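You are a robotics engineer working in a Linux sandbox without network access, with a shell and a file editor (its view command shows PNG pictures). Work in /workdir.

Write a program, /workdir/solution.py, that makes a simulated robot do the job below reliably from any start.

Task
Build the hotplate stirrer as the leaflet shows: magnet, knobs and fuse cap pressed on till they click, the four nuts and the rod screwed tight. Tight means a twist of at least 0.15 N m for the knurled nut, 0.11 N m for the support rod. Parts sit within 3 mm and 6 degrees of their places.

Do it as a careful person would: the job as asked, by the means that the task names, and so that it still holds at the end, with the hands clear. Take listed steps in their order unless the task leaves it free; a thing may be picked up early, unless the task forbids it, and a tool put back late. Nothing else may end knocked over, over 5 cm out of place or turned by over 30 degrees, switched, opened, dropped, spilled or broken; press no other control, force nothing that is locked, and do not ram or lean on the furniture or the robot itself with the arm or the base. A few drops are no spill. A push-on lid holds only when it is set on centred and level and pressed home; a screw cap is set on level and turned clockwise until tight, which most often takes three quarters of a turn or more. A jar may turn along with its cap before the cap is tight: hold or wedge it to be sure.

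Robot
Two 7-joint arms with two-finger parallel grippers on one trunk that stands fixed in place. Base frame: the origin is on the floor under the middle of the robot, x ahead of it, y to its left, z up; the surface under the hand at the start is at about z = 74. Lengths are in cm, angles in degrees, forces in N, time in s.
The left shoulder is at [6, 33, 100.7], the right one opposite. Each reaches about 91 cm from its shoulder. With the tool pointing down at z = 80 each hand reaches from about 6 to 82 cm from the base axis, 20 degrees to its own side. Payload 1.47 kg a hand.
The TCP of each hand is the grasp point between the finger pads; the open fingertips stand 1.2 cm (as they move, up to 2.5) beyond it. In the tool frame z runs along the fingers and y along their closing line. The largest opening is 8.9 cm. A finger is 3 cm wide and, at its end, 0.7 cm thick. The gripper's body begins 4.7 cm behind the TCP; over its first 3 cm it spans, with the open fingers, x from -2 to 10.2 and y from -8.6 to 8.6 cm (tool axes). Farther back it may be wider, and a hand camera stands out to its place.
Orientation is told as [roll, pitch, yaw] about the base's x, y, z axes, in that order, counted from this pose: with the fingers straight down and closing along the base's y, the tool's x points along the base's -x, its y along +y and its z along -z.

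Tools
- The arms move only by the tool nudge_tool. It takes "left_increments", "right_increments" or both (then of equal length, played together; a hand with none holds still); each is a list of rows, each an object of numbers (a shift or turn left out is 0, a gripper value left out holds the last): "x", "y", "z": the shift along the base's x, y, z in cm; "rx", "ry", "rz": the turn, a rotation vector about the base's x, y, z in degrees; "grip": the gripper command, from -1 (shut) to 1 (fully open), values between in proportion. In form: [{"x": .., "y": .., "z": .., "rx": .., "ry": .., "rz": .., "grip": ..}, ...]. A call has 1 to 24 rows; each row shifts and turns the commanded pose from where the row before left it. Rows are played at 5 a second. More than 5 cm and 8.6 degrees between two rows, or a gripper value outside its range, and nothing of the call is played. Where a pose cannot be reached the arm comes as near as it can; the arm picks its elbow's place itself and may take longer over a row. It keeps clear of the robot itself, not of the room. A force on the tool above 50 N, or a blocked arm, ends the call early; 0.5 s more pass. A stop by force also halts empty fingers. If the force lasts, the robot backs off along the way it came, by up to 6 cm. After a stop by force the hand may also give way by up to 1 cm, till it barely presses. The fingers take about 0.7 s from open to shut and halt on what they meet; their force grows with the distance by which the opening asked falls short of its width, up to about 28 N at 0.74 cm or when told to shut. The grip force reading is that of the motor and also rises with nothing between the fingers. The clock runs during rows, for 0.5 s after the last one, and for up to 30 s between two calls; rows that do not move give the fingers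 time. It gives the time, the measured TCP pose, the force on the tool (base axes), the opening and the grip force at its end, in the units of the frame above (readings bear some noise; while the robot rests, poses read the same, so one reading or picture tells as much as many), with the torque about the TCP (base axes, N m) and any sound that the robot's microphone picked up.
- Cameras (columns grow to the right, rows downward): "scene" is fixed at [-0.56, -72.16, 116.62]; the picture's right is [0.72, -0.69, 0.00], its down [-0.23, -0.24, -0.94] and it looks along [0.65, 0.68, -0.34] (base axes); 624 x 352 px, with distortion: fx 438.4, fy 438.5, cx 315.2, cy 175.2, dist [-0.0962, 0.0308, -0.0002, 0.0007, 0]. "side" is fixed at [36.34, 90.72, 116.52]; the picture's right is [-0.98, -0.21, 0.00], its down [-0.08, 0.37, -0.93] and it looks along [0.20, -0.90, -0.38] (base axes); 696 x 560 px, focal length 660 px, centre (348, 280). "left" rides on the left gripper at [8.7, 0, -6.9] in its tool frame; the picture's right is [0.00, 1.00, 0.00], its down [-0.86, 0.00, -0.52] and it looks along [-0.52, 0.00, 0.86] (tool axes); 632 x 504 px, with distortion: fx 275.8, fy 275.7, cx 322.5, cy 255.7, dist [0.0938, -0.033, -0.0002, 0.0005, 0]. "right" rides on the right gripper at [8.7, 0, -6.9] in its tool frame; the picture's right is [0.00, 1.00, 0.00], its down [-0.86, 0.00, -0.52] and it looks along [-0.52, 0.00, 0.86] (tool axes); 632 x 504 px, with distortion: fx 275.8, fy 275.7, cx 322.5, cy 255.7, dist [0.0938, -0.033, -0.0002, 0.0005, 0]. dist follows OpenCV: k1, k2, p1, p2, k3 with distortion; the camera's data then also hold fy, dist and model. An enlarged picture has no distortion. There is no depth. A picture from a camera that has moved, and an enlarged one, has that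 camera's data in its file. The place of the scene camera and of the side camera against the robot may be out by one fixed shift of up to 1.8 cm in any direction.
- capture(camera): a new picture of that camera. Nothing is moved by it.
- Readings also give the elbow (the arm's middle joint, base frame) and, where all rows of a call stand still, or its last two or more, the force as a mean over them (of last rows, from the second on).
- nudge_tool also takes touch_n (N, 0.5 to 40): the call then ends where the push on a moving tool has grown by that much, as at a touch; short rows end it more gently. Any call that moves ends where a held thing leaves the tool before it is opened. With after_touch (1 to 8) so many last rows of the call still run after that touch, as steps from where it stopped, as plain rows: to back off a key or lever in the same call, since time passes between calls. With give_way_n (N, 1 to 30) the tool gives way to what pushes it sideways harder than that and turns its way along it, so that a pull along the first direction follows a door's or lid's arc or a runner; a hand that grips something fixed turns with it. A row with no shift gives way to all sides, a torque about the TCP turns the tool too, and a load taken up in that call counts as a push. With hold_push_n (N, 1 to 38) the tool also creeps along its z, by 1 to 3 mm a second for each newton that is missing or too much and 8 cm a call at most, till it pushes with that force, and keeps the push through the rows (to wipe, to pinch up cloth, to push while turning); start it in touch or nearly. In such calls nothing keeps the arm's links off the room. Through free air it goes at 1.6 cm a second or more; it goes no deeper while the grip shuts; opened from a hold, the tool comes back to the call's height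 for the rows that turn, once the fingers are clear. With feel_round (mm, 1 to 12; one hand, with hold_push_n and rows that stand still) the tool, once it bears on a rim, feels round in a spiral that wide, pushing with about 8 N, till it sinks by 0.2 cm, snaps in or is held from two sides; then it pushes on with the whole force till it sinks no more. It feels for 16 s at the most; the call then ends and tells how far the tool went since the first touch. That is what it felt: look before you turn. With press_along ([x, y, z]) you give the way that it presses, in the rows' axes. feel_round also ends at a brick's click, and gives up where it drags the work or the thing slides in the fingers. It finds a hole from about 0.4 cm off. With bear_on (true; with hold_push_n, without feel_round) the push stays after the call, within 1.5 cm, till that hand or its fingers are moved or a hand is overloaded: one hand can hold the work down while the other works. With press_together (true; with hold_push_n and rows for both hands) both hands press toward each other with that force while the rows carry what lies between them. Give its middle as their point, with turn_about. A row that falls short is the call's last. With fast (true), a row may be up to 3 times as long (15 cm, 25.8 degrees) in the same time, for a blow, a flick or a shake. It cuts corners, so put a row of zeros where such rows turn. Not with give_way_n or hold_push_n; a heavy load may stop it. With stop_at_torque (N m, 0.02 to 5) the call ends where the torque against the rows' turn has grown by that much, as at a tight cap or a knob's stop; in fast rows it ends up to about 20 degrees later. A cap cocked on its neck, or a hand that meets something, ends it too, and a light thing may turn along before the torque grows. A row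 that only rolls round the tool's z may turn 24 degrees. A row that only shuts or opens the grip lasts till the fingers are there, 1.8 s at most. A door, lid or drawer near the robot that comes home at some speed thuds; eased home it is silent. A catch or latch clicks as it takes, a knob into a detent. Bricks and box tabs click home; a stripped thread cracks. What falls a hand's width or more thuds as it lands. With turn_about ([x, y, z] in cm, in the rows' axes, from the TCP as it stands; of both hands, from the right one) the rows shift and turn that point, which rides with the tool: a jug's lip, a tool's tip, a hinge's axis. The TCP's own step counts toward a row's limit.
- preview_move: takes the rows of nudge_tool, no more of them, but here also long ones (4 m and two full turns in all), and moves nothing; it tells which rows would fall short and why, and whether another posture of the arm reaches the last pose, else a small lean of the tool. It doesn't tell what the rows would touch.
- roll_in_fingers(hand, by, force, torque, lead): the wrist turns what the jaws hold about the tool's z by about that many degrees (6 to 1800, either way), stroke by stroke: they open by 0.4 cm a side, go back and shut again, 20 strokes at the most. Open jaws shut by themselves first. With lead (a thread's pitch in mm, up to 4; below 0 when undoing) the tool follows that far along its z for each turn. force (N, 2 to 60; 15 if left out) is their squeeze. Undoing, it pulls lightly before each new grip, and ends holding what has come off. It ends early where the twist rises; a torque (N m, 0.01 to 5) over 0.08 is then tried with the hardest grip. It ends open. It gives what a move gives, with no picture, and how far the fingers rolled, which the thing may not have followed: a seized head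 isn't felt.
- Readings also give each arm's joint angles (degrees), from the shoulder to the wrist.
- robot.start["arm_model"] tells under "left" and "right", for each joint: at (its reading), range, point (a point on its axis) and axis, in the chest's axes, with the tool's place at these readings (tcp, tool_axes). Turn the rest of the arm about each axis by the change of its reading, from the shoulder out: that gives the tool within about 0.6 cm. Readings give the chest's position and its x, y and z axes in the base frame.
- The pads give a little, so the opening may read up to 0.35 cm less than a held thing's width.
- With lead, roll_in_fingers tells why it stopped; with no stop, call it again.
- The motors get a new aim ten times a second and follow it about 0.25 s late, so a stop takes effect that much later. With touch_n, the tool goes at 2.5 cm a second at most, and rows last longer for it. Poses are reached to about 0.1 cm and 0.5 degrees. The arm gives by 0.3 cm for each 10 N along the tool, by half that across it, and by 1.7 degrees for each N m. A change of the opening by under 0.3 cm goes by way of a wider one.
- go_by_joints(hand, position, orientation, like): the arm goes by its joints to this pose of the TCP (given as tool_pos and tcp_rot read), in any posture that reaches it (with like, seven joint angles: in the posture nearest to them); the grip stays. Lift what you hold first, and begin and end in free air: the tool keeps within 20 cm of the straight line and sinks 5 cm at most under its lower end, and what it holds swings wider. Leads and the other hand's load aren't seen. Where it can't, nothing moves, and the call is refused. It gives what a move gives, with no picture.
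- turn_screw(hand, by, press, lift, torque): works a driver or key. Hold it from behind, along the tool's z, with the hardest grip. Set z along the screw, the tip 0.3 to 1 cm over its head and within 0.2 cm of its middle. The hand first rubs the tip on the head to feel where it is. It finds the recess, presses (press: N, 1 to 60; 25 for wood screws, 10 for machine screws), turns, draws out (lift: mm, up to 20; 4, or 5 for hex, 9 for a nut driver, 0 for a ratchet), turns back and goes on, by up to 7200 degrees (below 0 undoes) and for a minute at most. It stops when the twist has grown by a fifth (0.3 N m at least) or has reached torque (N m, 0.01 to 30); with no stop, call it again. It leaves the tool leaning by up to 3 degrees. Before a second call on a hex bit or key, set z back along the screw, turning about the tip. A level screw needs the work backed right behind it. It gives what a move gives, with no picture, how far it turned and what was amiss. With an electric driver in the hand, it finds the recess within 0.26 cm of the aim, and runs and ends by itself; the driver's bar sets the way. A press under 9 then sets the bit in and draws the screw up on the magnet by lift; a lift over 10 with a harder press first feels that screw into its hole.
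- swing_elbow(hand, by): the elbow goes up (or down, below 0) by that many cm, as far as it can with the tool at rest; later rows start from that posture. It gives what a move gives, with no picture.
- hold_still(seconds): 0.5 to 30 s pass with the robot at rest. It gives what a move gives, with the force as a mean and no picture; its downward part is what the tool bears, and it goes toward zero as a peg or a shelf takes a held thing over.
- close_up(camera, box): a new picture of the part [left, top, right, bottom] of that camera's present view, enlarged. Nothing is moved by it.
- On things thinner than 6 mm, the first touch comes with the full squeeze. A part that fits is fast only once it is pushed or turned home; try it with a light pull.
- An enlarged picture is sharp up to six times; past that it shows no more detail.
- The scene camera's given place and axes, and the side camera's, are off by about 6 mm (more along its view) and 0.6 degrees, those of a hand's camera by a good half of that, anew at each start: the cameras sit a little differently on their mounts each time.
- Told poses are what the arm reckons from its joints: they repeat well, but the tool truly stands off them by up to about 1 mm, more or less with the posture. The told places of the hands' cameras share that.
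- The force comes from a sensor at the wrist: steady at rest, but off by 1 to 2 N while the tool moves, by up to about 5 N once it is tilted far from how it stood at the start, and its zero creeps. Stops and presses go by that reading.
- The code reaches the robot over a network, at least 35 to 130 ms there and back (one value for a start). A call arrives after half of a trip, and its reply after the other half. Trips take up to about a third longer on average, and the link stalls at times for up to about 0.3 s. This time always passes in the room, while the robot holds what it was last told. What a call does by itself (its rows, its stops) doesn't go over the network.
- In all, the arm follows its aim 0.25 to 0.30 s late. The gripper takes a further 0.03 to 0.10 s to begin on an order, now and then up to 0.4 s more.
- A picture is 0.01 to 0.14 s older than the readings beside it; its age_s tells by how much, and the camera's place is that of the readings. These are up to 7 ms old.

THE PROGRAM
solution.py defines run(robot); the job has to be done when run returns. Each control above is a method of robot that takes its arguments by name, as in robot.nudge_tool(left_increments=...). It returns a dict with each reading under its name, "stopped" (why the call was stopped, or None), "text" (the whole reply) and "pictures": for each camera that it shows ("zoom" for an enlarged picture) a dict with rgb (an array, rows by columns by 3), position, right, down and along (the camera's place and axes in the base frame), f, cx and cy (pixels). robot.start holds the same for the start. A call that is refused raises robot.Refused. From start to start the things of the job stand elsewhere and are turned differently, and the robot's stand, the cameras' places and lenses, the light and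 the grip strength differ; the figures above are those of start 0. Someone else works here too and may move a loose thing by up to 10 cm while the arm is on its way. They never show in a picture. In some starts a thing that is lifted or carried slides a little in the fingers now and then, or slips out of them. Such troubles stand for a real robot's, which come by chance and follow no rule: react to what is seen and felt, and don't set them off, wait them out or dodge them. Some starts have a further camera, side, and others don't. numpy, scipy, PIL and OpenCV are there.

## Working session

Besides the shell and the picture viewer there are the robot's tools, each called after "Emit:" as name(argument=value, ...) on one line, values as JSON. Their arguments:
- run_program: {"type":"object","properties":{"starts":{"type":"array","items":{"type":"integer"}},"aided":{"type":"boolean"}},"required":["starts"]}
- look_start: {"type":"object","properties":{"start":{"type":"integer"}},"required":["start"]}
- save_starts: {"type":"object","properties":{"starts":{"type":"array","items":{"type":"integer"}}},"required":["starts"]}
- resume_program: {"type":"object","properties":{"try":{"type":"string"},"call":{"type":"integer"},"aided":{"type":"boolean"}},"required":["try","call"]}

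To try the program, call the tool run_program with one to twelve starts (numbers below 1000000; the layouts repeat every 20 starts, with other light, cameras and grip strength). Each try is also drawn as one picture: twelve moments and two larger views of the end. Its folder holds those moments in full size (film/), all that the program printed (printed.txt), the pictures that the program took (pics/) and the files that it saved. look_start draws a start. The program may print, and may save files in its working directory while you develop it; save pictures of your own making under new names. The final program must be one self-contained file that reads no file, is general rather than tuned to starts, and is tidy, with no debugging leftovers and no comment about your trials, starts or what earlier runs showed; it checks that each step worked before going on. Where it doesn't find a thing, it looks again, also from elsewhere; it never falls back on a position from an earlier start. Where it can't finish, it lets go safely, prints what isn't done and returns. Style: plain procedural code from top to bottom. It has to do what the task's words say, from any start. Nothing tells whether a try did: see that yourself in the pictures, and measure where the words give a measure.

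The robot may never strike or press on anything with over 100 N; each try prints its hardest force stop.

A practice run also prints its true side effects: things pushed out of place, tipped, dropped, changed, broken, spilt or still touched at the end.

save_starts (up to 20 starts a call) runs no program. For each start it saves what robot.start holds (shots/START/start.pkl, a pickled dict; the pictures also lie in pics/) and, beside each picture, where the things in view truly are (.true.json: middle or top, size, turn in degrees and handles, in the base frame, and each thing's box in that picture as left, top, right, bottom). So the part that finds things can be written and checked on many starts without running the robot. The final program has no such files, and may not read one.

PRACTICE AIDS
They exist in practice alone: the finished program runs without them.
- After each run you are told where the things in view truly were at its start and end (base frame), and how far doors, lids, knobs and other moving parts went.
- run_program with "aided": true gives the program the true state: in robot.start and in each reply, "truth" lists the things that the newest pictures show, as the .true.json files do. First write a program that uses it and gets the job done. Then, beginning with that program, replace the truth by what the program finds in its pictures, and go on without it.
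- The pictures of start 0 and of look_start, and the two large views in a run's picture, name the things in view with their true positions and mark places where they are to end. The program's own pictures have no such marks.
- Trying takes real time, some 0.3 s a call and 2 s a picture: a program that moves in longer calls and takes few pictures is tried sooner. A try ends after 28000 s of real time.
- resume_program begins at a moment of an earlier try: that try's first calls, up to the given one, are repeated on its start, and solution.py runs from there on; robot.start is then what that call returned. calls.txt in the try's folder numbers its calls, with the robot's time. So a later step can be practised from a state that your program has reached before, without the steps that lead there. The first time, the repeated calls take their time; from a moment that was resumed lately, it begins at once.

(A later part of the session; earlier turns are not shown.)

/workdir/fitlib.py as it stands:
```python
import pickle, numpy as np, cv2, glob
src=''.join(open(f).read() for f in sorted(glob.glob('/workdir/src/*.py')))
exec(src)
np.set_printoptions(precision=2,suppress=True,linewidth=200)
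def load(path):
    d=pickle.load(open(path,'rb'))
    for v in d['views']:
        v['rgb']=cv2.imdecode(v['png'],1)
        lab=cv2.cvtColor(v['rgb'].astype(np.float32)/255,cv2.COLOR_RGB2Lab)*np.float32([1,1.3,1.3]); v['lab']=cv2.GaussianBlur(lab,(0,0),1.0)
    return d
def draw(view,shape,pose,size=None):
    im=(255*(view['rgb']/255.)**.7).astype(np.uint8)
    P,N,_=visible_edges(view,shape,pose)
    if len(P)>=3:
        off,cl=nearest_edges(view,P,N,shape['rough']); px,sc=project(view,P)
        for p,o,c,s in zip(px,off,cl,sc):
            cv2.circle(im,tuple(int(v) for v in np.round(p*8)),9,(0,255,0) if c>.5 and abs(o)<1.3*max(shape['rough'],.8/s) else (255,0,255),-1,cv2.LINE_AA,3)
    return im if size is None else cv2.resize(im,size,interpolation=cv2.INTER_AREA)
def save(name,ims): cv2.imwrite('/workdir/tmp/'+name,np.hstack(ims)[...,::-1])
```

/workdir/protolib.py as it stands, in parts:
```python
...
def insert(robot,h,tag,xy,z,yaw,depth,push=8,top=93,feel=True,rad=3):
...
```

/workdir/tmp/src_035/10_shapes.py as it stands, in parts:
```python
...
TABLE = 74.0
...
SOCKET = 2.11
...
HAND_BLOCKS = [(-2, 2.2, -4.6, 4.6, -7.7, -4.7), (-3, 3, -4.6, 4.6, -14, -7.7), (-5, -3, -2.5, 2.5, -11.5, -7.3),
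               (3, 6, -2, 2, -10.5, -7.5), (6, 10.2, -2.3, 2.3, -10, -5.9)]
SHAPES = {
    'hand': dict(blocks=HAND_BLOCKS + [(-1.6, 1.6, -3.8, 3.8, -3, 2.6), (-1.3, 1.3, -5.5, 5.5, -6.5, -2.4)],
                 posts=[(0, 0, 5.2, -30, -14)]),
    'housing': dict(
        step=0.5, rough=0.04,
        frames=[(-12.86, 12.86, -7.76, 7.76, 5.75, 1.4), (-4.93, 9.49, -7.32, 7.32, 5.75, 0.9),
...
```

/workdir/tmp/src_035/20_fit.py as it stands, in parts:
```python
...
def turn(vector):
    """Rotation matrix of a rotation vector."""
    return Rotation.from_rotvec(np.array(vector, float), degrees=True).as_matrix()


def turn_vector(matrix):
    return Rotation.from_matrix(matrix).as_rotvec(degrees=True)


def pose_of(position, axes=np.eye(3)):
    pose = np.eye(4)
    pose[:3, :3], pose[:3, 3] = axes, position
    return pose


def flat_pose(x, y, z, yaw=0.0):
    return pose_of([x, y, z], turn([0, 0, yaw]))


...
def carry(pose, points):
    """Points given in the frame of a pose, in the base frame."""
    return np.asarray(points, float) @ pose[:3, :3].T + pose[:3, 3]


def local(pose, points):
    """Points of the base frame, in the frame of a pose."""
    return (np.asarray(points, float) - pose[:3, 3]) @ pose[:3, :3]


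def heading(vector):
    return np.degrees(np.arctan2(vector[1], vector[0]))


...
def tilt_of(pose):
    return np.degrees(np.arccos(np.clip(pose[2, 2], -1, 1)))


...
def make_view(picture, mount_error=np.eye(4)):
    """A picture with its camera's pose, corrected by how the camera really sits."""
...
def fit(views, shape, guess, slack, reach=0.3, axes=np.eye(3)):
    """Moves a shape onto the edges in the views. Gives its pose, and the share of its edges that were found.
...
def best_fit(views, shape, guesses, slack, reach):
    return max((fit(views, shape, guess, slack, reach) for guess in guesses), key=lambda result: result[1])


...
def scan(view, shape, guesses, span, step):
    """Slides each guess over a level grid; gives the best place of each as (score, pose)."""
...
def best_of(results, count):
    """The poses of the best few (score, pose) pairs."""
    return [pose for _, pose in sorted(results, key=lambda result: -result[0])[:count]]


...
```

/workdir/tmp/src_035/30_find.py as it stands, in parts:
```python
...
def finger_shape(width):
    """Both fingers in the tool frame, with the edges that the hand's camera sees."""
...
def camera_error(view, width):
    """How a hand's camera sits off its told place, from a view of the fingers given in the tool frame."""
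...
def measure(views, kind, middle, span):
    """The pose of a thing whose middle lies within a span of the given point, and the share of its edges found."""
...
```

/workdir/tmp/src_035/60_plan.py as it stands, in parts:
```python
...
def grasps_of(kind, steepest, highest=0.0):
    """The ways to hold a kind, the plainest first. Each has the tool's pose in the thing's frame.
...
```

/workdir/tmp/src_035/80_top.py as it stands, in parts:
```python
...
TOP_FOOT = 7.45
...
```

View /workdir/tmp/v.png

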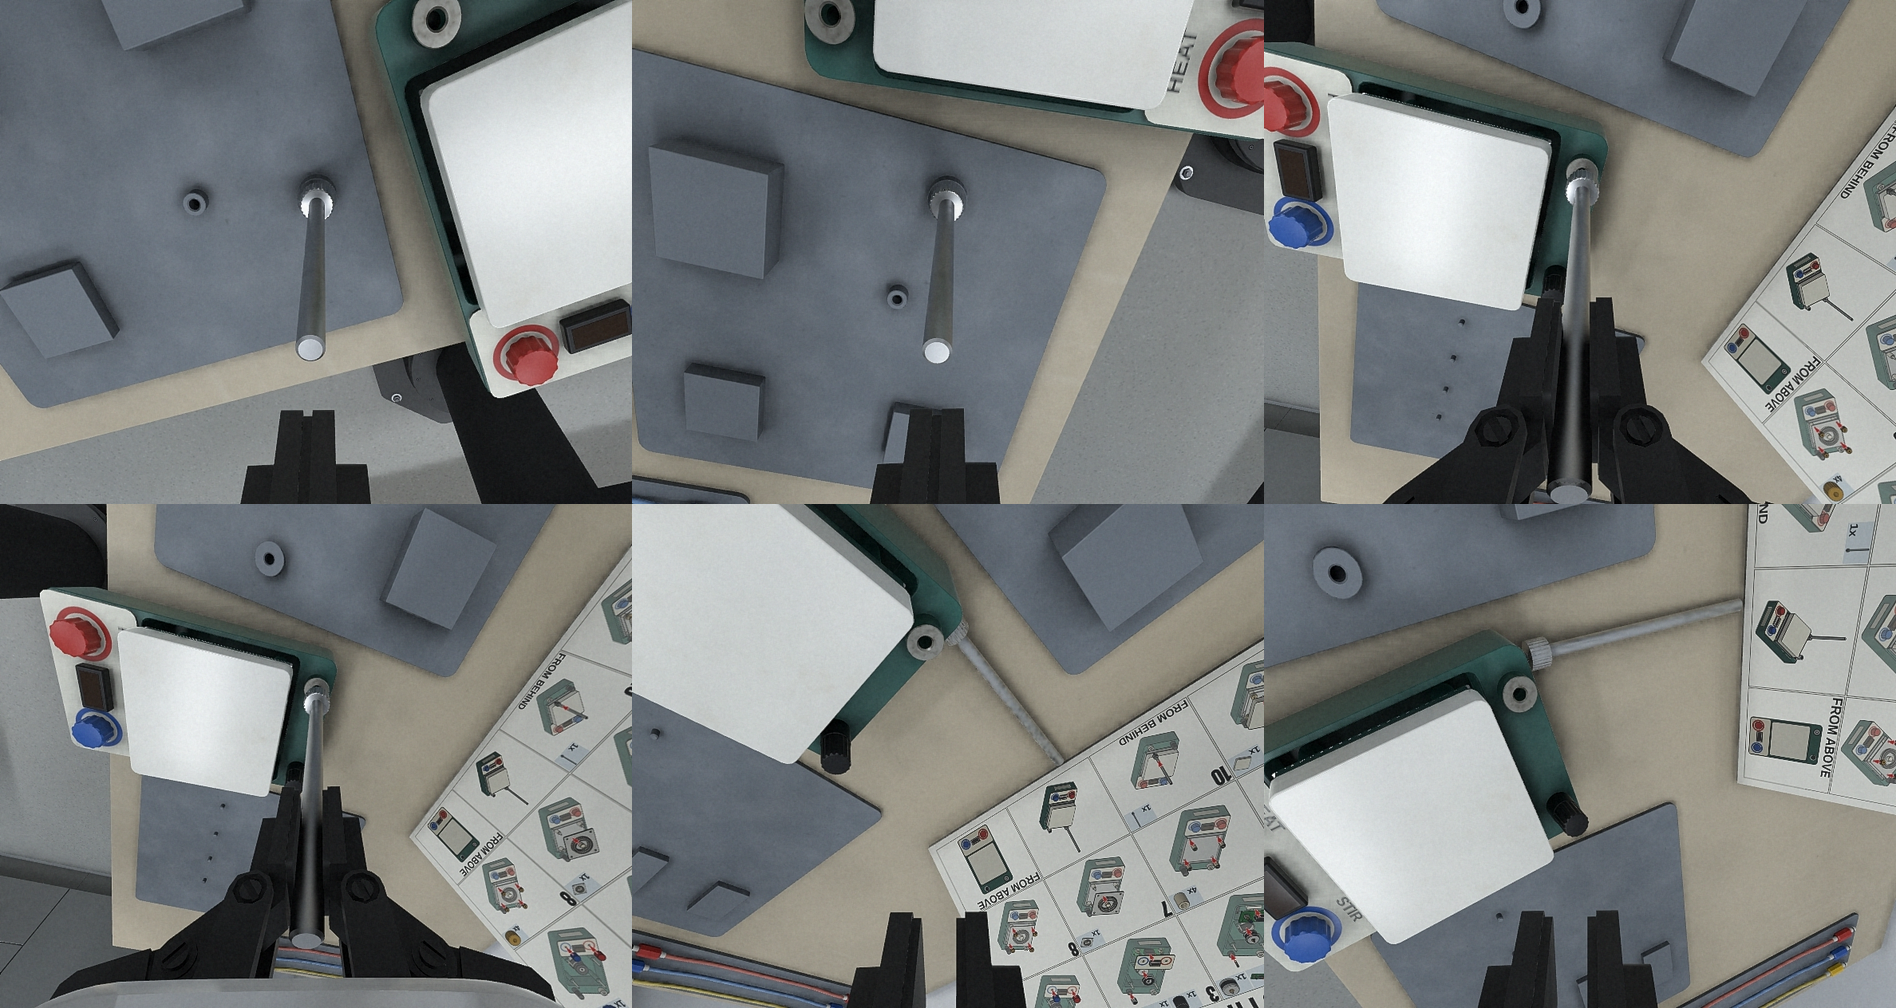

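View /workdir/tmp/v2.png

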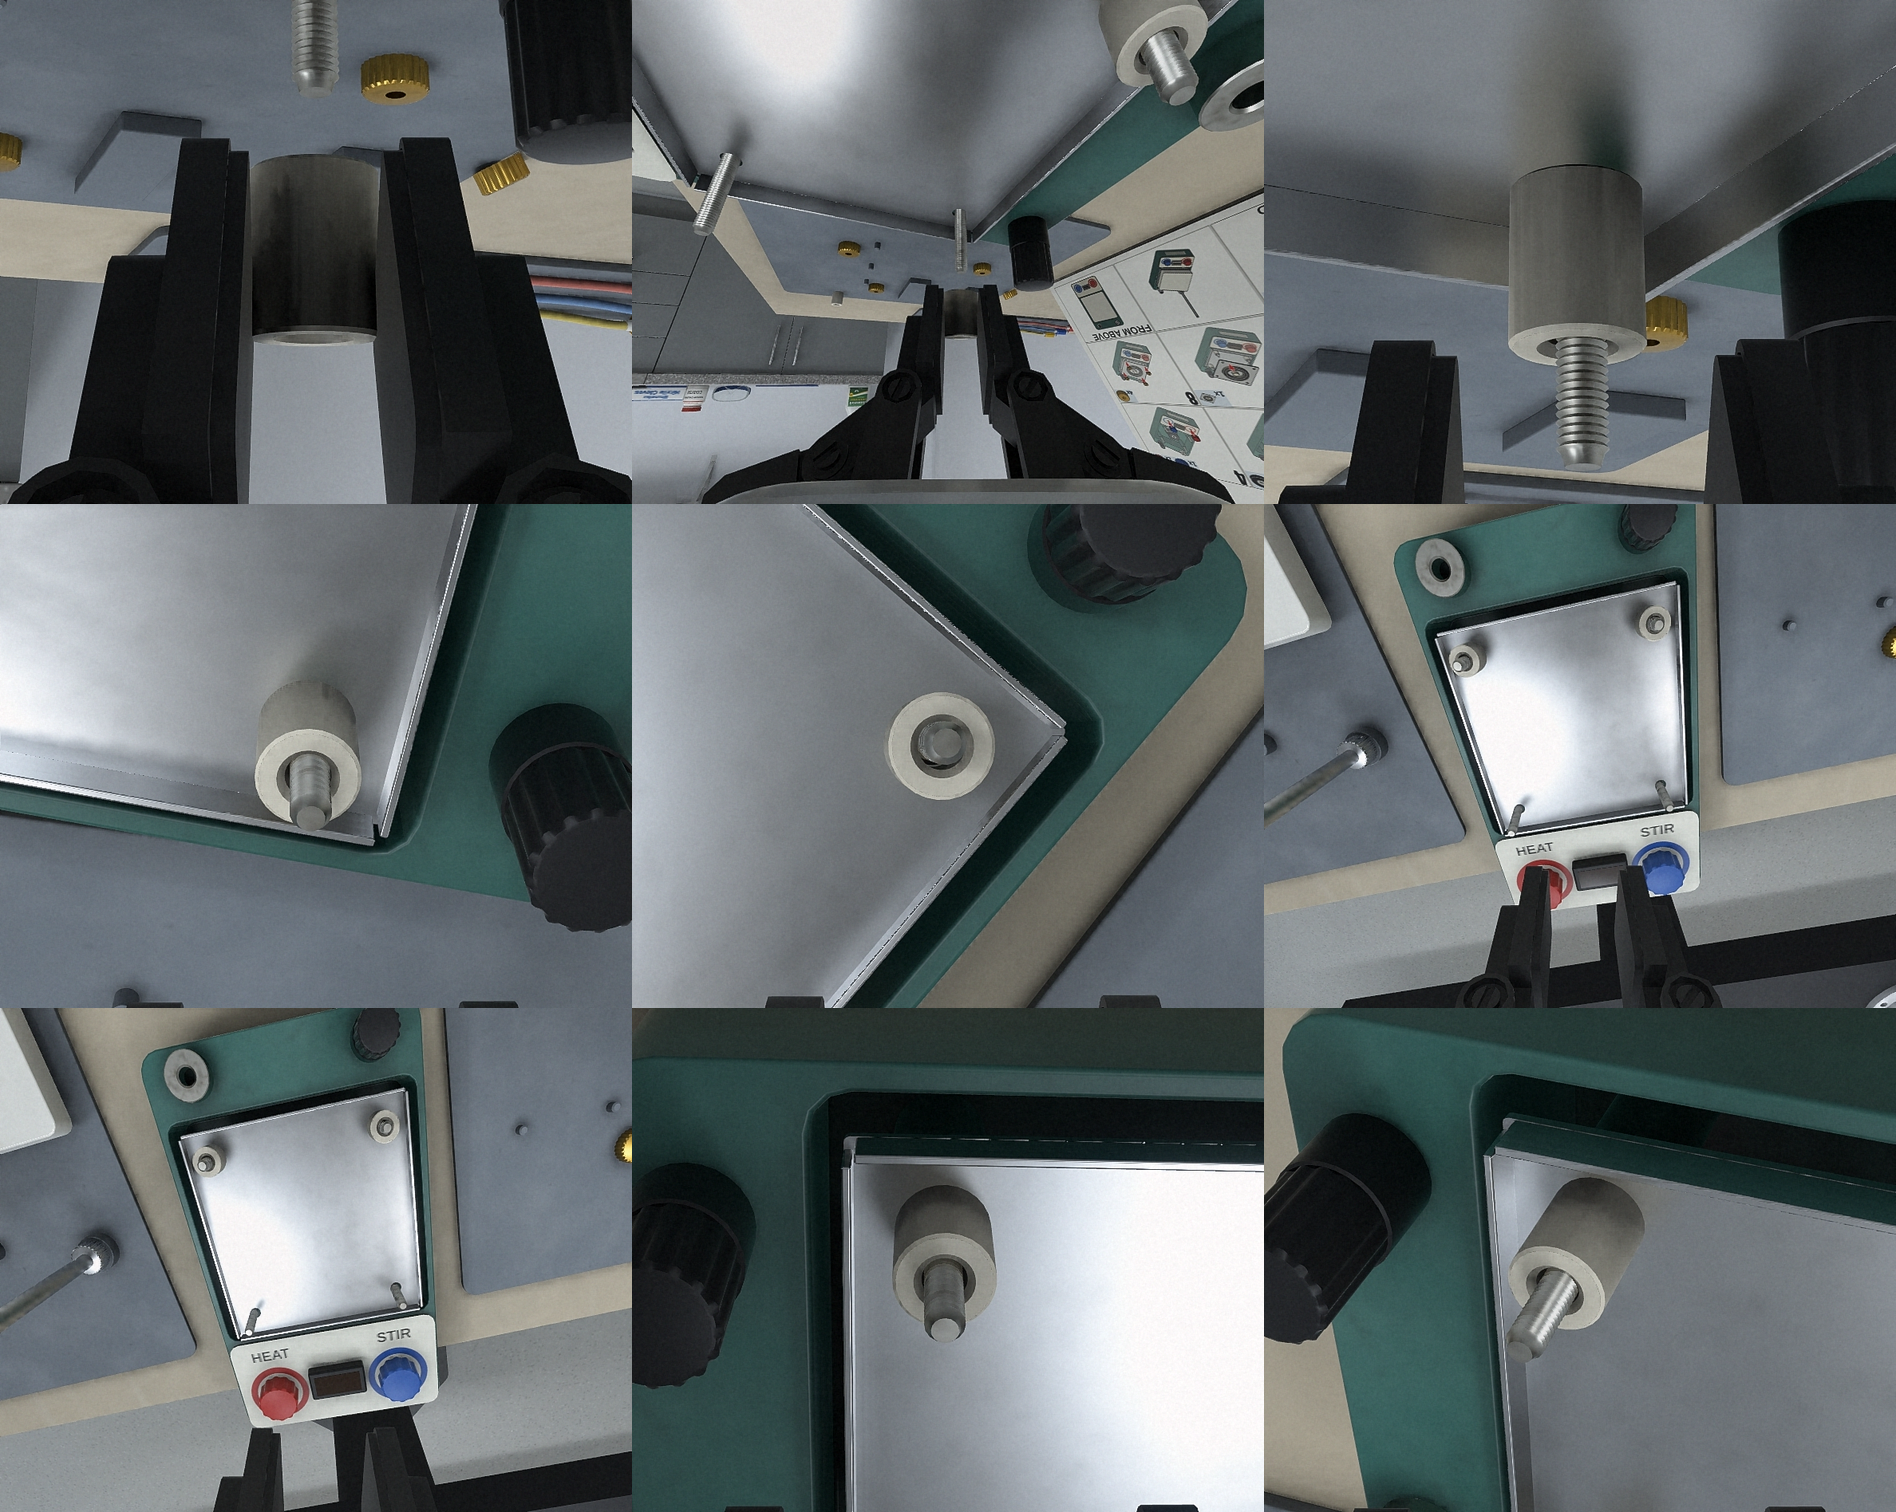

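```bash
cd /workdir; for r in 1048 1042 1056; do n=$(grep -n "put_in ('rod'" runs/034_start$r/trace.txt | head -1 | cut -d: -f1); sed -n "$n,$((n+24))p" runs/034_start$r/trace.txt | sed 's/ q\[[^]]*\]//; s/  */ /g' | cut -c1-190; echo; done
```

```text
[907 1597 3533] put_in ('rod', 11.31, 5, 5.8, 7.1, 4)
[908 1603 3543] . nudge 24 l [63.42, 10.8, 103.29] [-0.4, -0.2, -133.6] F[0.2, 0.3, -2.0] T[-0.01, 0.01, -0.01] w0.97/27 
[909 1605 3547] . nudge 8 l [65.22, 8.05, 103.4] [-0.2, -0.3, -73.8] F[0.3, 0.1, -1.6] T[0.0, 0.03, -0.01] w0.97/28 
[910 1606 3549] . nudge 2 l [65.15, 8.05, 100.67] [-0.2, 0.2, -73.9] F[0.1, 0.0, -2.0] T[0.03, 0.02, -0.01] w0.97/28 
[911 1606 3550] check_hold #95 rod [65.12 8.02 92.7 ] yaw -73.9 tilt 0.2 support 0.87 moved [ 0. -0.05 0.01] 
[912 1606 3552] track_housing #96 housing [54.49 1.88 78.65] yaw 6.0 tilt 0.0 support 0.75 moved [-0.02 0.01 0. ] 
[912 1606 3552] other [54.36 1.86 78.65] yaw 6.1 tilt 0.0 support 0.77
[913 1608 3555] . nudge 1 l [65.25, 8.08, 100.81] [-0.2, 0.2, -73.9] F[0.2, -0.1, -2.2] T[0.04, 0.04, -0.01] w0.97/28 
[914 1608 3556] . nudge 1 l [65.23, 8.07, 100.86] [0.3, -0.3, -73.9] F[0.0, -0.3, -2.3] T[0.07, 0.02, 0.0] w0.97/27 
[915 1610 3558] . nudge 1 l [65.18, 8.03, 100.87] [-0.2, 0.2, -73.9] F[0.0, -0.3, -2.2] T[0.07, 0.01, 0.0] w0.97/28 
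[916 1611 3560] . nudge 2 {'touch_n': 4} l [65.26, 8.15, 100.1] [-0.3, -0.3, -73.9] F[0.3, 0.0, -2.1] T[0.01, 0.05, -0.01] w0.97/28 
[917 1611 3561] . nudge 1 l [65.24, 8.06, 100.04] [0.3, 0.2, -73.9] F[0.2, 0.0, -2.0] T[0.04, 0.03, 0.0] w0.97/27 
[918 1612 3563] . nudge 1 l [65.21, 8.03, 100.18] [-0.2, 0.2, -73.9] F[0.2, -0.1, -2.2] T[0.03, 0.03, 0.0] w0.97/28 
[919 1613 3565] . nudge 1 l [65.17, 8.06, 100.1] [-0.3, -0.3, -73.9] F[0.3, -0.1, -2.2] T[0.05, 0.06, -0.01] w0.97/28 
[920 1616 3572] . nudge 11 {'touch_n': 2.5} l [65.28, 8.09, 99.14] [-0.2, -0.3, -73.9] F[1.0, -0.1, -1.2] T[0.07, 0.0, 0.0] w0.97/28 stopped in row 10 (left hand): the force on the tool chan
[921 1617 3580] . nudge 5 {'hold_push_n': 4} l [65.29, 8.09, 99.14] [-0.1, -0.3, -73.9] F[-0.28, 0.25, 2.05] T[0.08, 0.01, -0.01] w0.97/28 
[921 1617 3580] screw_down
[921 1617 3580] free_windings (339, 15) cpu 0.1
[922 1624 3609] . nudge 24 {'stop_at_torque': 0.06} l [65.26, 8.01, 99.05] [-0.2, -0.5, 94.3] F[-0.4, 3.0, 1.0] T[0.07, 0.07, 0.01] w0.97/28 
[923 1627 3623] . nudge 12 {'stop_at_torque': 0.06} l [65.21, 8.06, 99.02] [0.1, -0.3, -2.3] F[1.8, 2.2, 1.5] T[0.07, 0.03, 0.01] w0.97/28 
[924 1629 3629] . nudge 1 l [65.22, 8.06, 99.01] [0.1, -0.3, -2.4] F[0.23, 0.07, -0.56] T[0.02, 0.04, -0.01] w1.72/0 
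[925 1632 3635] . nudge 14 l [65.11, 8.01, 98.89] [-0.1, -0.5, -43.0] F[0.4, 0.0, -0.5] T[0.03, 0.06, 0.0] w1.72/0 
[926 1633 3636] . nudge 1 l [65.29, 7.92, 99.13] [-0.2, 0.4, -43.3] F[0.3, -0.2, -0.7] T[0.06, 0.05, -0.01] w1.72/0 
[927 1634 3641] . nudge 1 l [65.34, 7.97, 99.11] [0.0, 0.4, -43.2] F[1.67, 0.59, -0.69] T[0.06, -0.01, 0.0] w1.01/28 
[928 1638 3668] . nudge 14 {'stop_at_torque': 0.06} l [65.34, 8.0, 98.97] [0.3, 0.1, -8.5] F[1.6, 2.3, -0.7] T[0.01, 0.02, 0.02] w1.01/28 

[767 1345 3214] put_in ('rod', 11.31, 5, 5.8, 7.1, 4)
[768 1351 3226] . nudge 24 l [59.62, 9.41, 103.29] [0.1, -0.3, -118.6] F[-0.8, 0.1, -2.0] T[0.0, -0.11, -0.01] w1.00/28 
[769 1353 3231] . nudge 7 l [62.14, 5.99, 103.21] [-0.1, -0.2, -67.0] F[-0.7, 0.0, -1.9] T[0.01, -0.1, 0.0] w1.00/28 
[770 1354 3232] . nudge 2 l [61.94, 5.87, 100.89] [0.3, -0.1, -67.6] F[-0.9, 0.1, -1.8] T[-0.01, -0.13, 0.0] w1.00/28 
[771 1354 3234] check_hold #86 rod [61.93 5.77 92.91] yaw -67.6 tilt 0.6 support 0.81 moved [-0.06 -0.1 0. ] 
[772 1354 3235] track_housing #87 housing [50.43 1.27 78.65] yaw -2.1 tilt 0.0 support 0.76 moved [-0.08 -0.03 0. ] 
[772 1354 3235] other [50.43 1.28 78.65] yaw -2.2 tilt 0.0 support 0.79
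[773 1355 3238] . nudge 1 l [62.0, 6.01, 100.84] [-0.1, -0.2, -67.6] F[-0.4, -0.1, -1.8] T[0.02, -0.06, -0.01] w1.00/28 
[774 1356 3239] . nudge 1 l [61.93, 6.06, 100.84] [0.0, -0.7, -67.6] F[-1.0, 0.2, -1.6] T[0.01, -0.13, 0.0] w1.00/28 
[775 1357 3241] . nudge 2 {'touch_n': 4} l [61.88, 5.98, 100.08] [-0.1, -0.7, -67.6] F[-0.9, -0.2, -1.9] T[0.04, -0.12, 0.0] w1.00/27 
[776 1358 3243] . nudge 1 l [61.97, 6.05, 100.13] [-0.1, -0.7, -67.6] F[-0.8, 0.0, -1.8] T[0.02, -0.11, 0.0] w1.00/28 
[777 1360 3251] . nudge 11 {'touch_n': 2.5} l [62.02, 6.0, 99.09] [0.0, -0.7, -67.6] F[-0.4, -0.5, -2.8] T[-0.01, -0.12, -0.02] w1.00/28 stopped in row 11 (left hand): the force on the tool 
[778 1362 3259] . nudge 5 {'hold_push_n': 4} l [62.01, 6.01, 99.09] [0.1, -0.9, -67.6] F[-0.34, -1.52, 2.31] T[0.01, -0.09, 0.01] w1.00/29 
[778 1362 3259] screw_down
[778 1362 3259] free_windings (339, 15) cpu 0.1
[779 1368 3286] . nudge 24 {'stop_at_torque': 0.06} l [62.11, 5.78, 99.04] [-0.1, -0.9, 100.8] F[-2.4, 2.5, 2.4] T[0.1, 0.0, 0.01] w1.00/28 
[780 1371 3303] . nudge 13 {'stop_at_torque': 0.06} l [61.95, 5.92, 99.03] [-0.2, -0.8, -3.2] F[1.5, 1.1, 2.7] T[0.07, -0.15, 0.0] w1.00/28 
[781 1373 3308] . nudge 1 l [61.95, 5.93, 99.02] [-0.2, -0.7, -3.2] F[-0.54, 0.16, -0.01] T[0.03, -0.1, 0.0] w1.72/0 
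[782 1376 3313] . nudge 14 l [61.85, 5.89, 98.75] [-0.3, -0.6, -47.0] F[-0.7, 0.0, -0.2] T[0.02, -0.1, 0.0] w1.72/0 
[783 1377 3314] . nudge 1 l [62.01, 5.77, 99.06] [0.3, -0.1, -47.1] F[-0.6, 0.1, -0.3] T[0.0, -0.09, 0.0] w1.72/0 
[784 1378 3318] . nudge 1 l [62.1, 5.85, 99.11] [0.3, -0.1, -47.1] F[0.86, 0.64, -0.23] T[0.0, -0.12, 0.0] w0.96/28 
[785 1382 3337] . nudge 14 {'stop_at_torque': 0.06} l [62.1, 5.87, 99.02] [0.2, -0.2, -10.8] F[0.2, 3.1, 0.5] T[0.0, -0.1, 0.02] w0.96/28 
[786 1383 3340] . nudge 1 l [62.03, 5.76, 98.99] [0.2, -0.2, -10.9] F[-0.62, 0.69, 0.05] T[0.03, -0.15, 0.0] w1.72/0 
[787 1386 3345] . nudge 14 l [62.07, 5.75, 98.98] [0.1, 0.0, -46.8] F[-0.5, 0.0, -0.2] T[0.03, -0.09, 0.0] w1.72/0 
[788 1387 3348] . nudge 1 l [62.11, 5.83, 99.0] [0.2, -0.1, -46.8] F[0.58, 0.59, -0.01] T[-0.01, -0.14, 0.01] w1.00/28 

[844 1452 3426] put_in ('rod', 11.31, 5, 5.8, 7.1, 4)
[845 1458 3436] . nudge 24 l [59.86, 10.16, 103.36] [-0.1, -0.2, -142.9] F[-0.2, -0.5, -1.9] T[0.14, -0.05, -0.02] w1.00/24 
[846 1460 3441] . nudge 10 l [62.73, 6.42, 103.31] [-0.1, 0.0, -68.9] F[-0.4, -1.1, -2.0] T[0.21, -0.08, -0.03] w1.00/24 
[847 1461 3442] . nudge 2 l [62.63, 6.49, 100.81] [-0.2, 0.0, -69.0] F[-0.7, -1.0, -1.3] T[0.2, -0.12, -0.03] w1.00/24 
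[848 1461 3443] check_hold #86 rod [62.64 6.43 92.84] yaw -69.0 tilt 0.8 support 0.87 moved [ 0.04 -0.05 0.01] 
[849 1461 3444] track_housing #87 housing [51.6 0.91 78.65] yaw 2.7 tilt 0.0 support 0.73 moved [0.01 0.01 0. ] 
[849 1461 3445] other [51.6 0.91 78.65] yaw 2.7 tilt 0.0 support 0.73
[850 1462 3447] . nudge 1 l [62.58, 6.58, 100.83] [0.1, -0.5, -69.0] F[-0.5, -1.0, -1.5] T[0.2, -0.09, -0.03] w1.00/24 
[851 1463 3448] . nudge 1 l [62.66, 6.65, 100.85] [-0.1, -1.1, -69.0] F[-0.5, -1.2, -1.5] T[0.23, -0.09, -0.04] w1.00/24 
[852 1464 3450] . nudge 1 l [62.6, 6.54, 100.79] [-0.1, -1.1, -69.0] F[-0.5, -1.2, -1.7] T[0.23, -0.09, -0.03] w1.00/24 
[853 1465 3451] . nudge 2 {'touch_n': 4} l [62.54, 6.61, 100.17] [0.1, -0.4, -69.0] F[-0.4, -1.1, -1.2] T[0.22, -0.09, -0.03] w1.00/24 
[854 1466 3453] . nudge 1 l [62.64, 6.56, 100.05] [-0.2, -1.0, -69.0] F[-0.6, -0.8, -1.7] T[0.16, -0.11, -0.03] w1.00/24 
[855 1467 3454] . nudge 1 l [62.56, 6.66, 100.11] [-0.2, -1.0, -68.9] F[-0.2, -0.5, -1.9] T[0.14, -0.05, -0.03] w1.00/24 
[856 1470 3461] . nudge 11 {'touch_n': 2.5} l [62.65, 6.59, 99.14] [-0.1, -1.0, -69.0] F[0.1, -1.4, -2.5] T[0.12, -0.15, -0.05] w0.96/24 stopped in row 11 (left hand): the force on the tool 
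[857 1471 3468] . nudge 5 {'hold_push_n': 4} l [62.64, 6.59, 99.13] [0.0, -1.0, -69.0] F[1.0, -2.31, 2.14] T[0.06, -0.18, -0.01] w0.96/24 
[857 1471 3468] screw_down
[857 1471 3468] free_windings (339, 15) cpu 0.1
[858 1477 3493] . nudge 24 {'stop_at_torque': 0.06} l [62.71, 6.44, 99.01] [0.0, -0.9, 99.2] F[-5.3, 1.9, 4.2] T[0.26, 0.01, -0.04] w0.96/24 
[859 1480 3507] . nudge 13 {'stop_at_torque': 0.06} l [62.6, 6.53, 98.97] [-0.2, -0.9, -4.8] F[1.5, 1.1, 2.2] T[0.23, -0.12, -0.02] w0.96/24 
[860 1482 3514] . nudge 1 l [62.6, 6.53, 98.95] [-0.2, -0.9, -4.8] F[-0.18, -0.52, 0.17] T[0.15, -0.06, -0.03] w1.72/0 
[861 1485 3518] . nudge 14 l [62.47, 6.44, 98.81] [0.0, -0.6, -45.7] F[-0.8, -0.5, -0.2] T[0.11, -0.14, -0.03] w1.72/0 
[862 1486 3519] . nudge 1 l [62.73, 6.37, 99.06] [0.0, -0.1, -45.9] F[-0.3, -0.8, -0.1] T[0.17, -0.07, -0.03] w1.72/0 
[863 1487 3521] . nudge 1 l [62.75, 6.41, 99.06] [0.0, -0.1, -45.9] F[0.29, -0.34, -0.14] T[0.17, -0.06, -0.02] w1.00/23 
[864 1490 3537] . nudge 14 {'stop_at_torque': 0.06} l [62.7, 6.49, 98.93] [0.0, 0.0, -10.6] F[-4.4, 2.7, 0.9] T[0.17, -0.07, -0.01] w0.96/24 
[865 1492 3540] . nudge 1 l [62.7, 6.47, 98.94] [0.1, 0.1, -10.7] F[-0.59, -0.65, 0.09] T[0.21, -0.08, -0.03] w1.72/0 
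```

```bash
cd /workdir; cat > tmp/fin.py <<'E'
import sys; sys.path.insert(0,'/workdir')
from fitlib import *
import json,os,re
def pic(run,n,name='zoom'):
    d=json.load(open(f'{run}/pics/{n:03d}_{name}.json')); d['rgb']=cv2.imread(f'{run}/pics/{n:03d}_{name}.png')[...,::-1].copy(); return d
ref=pickle.load(open('runs/034_start1048/job_000_fuse.pkl','rb'))
CAM=ref['camera']
def errors(run):
    ns=[int(f[:3]) for f in sorted(os.listdir(run+'/pics')) if f.endswith('zoom.json')][:14]
    out={}
    for n in ns:
        d=pic(run,n)
        if abs(d['cy']-82)>25 or not 440<d['f']<520: continue
        hand='left' if d['position'][1]>0 else 'right'
        e,s=camera_error(dict(make_view(d),camera=CAM[hand]),8.88); print(hand,e[:3,3],turn_vector(e[:3,:3]),s)
        if s>out.get(hand,(0,0))[1]: out[hand]=(e,s)
    return {h:v[0] for h,v in out.items()}
def view_of(run,n,hand,err,width):
    d=pic(run,n); v=make_view(d,err[hand]); v['tool']=make_view(d)['camera']@np.linalg.inv(CAM[hand])
    v['hidden_by']=[(dict(blocks=finger_shape(width)['blocks']+HAND_BLOCKS[:2]),v['tool'])]
    return v
E
cat > tmp/t68.py <<'E'
exec(open('/workdir/tmp/fin.py').read())
run='runs/035_start1068'; err=errors(run)
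vs=[view_of(run,n,'left',err,0.0) for n in (886,888)]
for v in vs: print(v['tool'][:3,3])
pose,s=measure(vs,'rod',np.array([59.2,17.5,85.2]),2.0); print('rod',pose[:3,3],pose[:3,2],s)
v=view_of(run,899,'left',err,1.0); tool=v['tool']; print('tool',tool[:3,3],tool[:3,:3])
g=grasps_of('rod',0)[0]; guess=tool@np.linalg.inv(g['pose']); print('guess',guess[:3,3])
p,s=fit([v],SHAPES['rod'],guess,[0.15,0.05,0.04,1,1,1],0.2,tool[:3,:3]); print('fit',p[:3,3],local(tool,p[:3,3]),p[:3,2],s)
ims=[draw(v,SHAPES['rod'],p)]
for x,z,sw in product((0,),(0,0.5,1),(-10,-6,-3,0,3,6,10)):
    g2=tool @ pose_of([x, 0, z + 2], turn([0, sw, 0])) @ pose_of([0, 0, -2]) @np.linalg.inv(g['pose'])
    p2,s2=fit([v],SHAPES['rod'],g2,[0.3,0.05,0.3,1,6,1],0.2,tool[:3,:3]); print(z,sw,local(tool,p2[:3,3]),round(tilt_of(p2),1),round(float(s2),2))
H=flat_pose(55.8,2.9,TABLE,6); print('boss',carry(H,[11.31,5,7.1]))
v=view_of(run,900,'left',err,1.0)
v['hidden_by']+=[(SHAPES['top'],H@pose_of([SOCKET,0,TOP_FOOT])),(SHAPES['panel'],H@pose_of([-8.9,0,5.8])),(SHAPES['rod'],p),(SHAPES['cap'],H@pose_of([11.31,-5,7.5])),(SHAPES['shield'],H@pose_of([SOCKET,0,5.8]))]
slack=[0.3, 0.3, 0.001, 0.001, 0.001, 1.5]
h,s=fit([v],SHAPES['housing'],H,slack,0.25); print(h[:3,3],heading(h[:3,0]),s,carry(h,[11.31,5,7.1])); ims.append(draw(v,SHAPES['housing'],h))
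turned = [H @ flat_pose(0, 0, 0, yaw) for yaw in np.arange(-4, 4.1, 0.5)]
h,s = best_fit([v], SHAPES['housing'], best_of(scan(v, SHAPES['housing'], turned, 1.2, 0.12), 3), slack, 0.25); print(h[:3,3],heading(h[:3,0]),s); ims.append(draw(v,SHAPES['housing'],h))
save('v.png',ims)
E
python3 tmp/t68.py
```

```text
left [ 0.53  0.27 -0.2 ] [0.02 0.2  0.33] 0.98253244
right [-0.07 -0.16  0.73] [-0.1   0.18  0.53] 0.983871
[ 58.81  17.44 103.29]
[ 58.71  17.52 103.2 ]
rod [58.94 17.49 74.57] [-0. -0.  1.] 0.82918984
tool [ 66.56   9.19 100.79] [[-0.35  0.94  0.  ]
 [ 0.94  0.35  0.  ]
 [-0.    0.   -1.  ]]
guess [66.62  9.2  82.26]
fit [66.62  9.29 82.28] [ 0.08  0.03 18.52] [-0.   -0.01  1.  ] 0.8181818
0 -10 [-2.86  0.06 18.17] 10.3 0.41
0 -6 [-1.53 -0.03 18.13] 7.1 0.59
0 -3 [-0.66  0.   18.29] 3.3 0.68
0 0 [ 0.1   0.02 18.38] 0.4 0.85
0 3 [ 0.82  0.03 18.56] 3.1 0.74
0 6 [ 1.51  0.05 18.73] 6.2 0.65
0 10 [ 2.89  0.03 18.41] 12.0 0.52
0.5 -10 [-2.94  0.06 18.64] 10.9 0.42
0.5 -6 [-1.44  0.03 18.66] 6.8 0.56
0.5 -3 [-0.68  0.01 18.77] 3.7 0.75
0.5 0 [-0.12  0.02 18.82] 1.4 0.8
0.5 3 [ 0.7   0.02 18.99] 2.8 0.67
0.5 6 [ 1.76  0.04 19.02] 6.7 0.65
0.5 10 [ 2.8   0.04 18.97] 11.2 0.52
1 -10 [-2.96  0.06 19.21] 10.7 0.47
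1 -6 [-1.56  0.03 19.12] 6.8 0.57
1 -3 [-0.81  0.02 19.21] 4.0 0.69
1 0 [-0.15  0.02 19.34] 1.3 0.68
1 3 [ 0.86  0.03 19.64] 3.1 0.63
1 6 [ 1.59  0.05 19.57] 6.2 0.63
1 10 [ 2.84  0.04 19.5 ] 10.8 0.47
boss [66.53  9.05 81.1 ]
[55.65  3.06 74.  ] 5.817519413353091 0.78333336 [66.39  9.18 81.1 ]
[55.64  3.07 74.  ] 5.735902998563661 0.8
```

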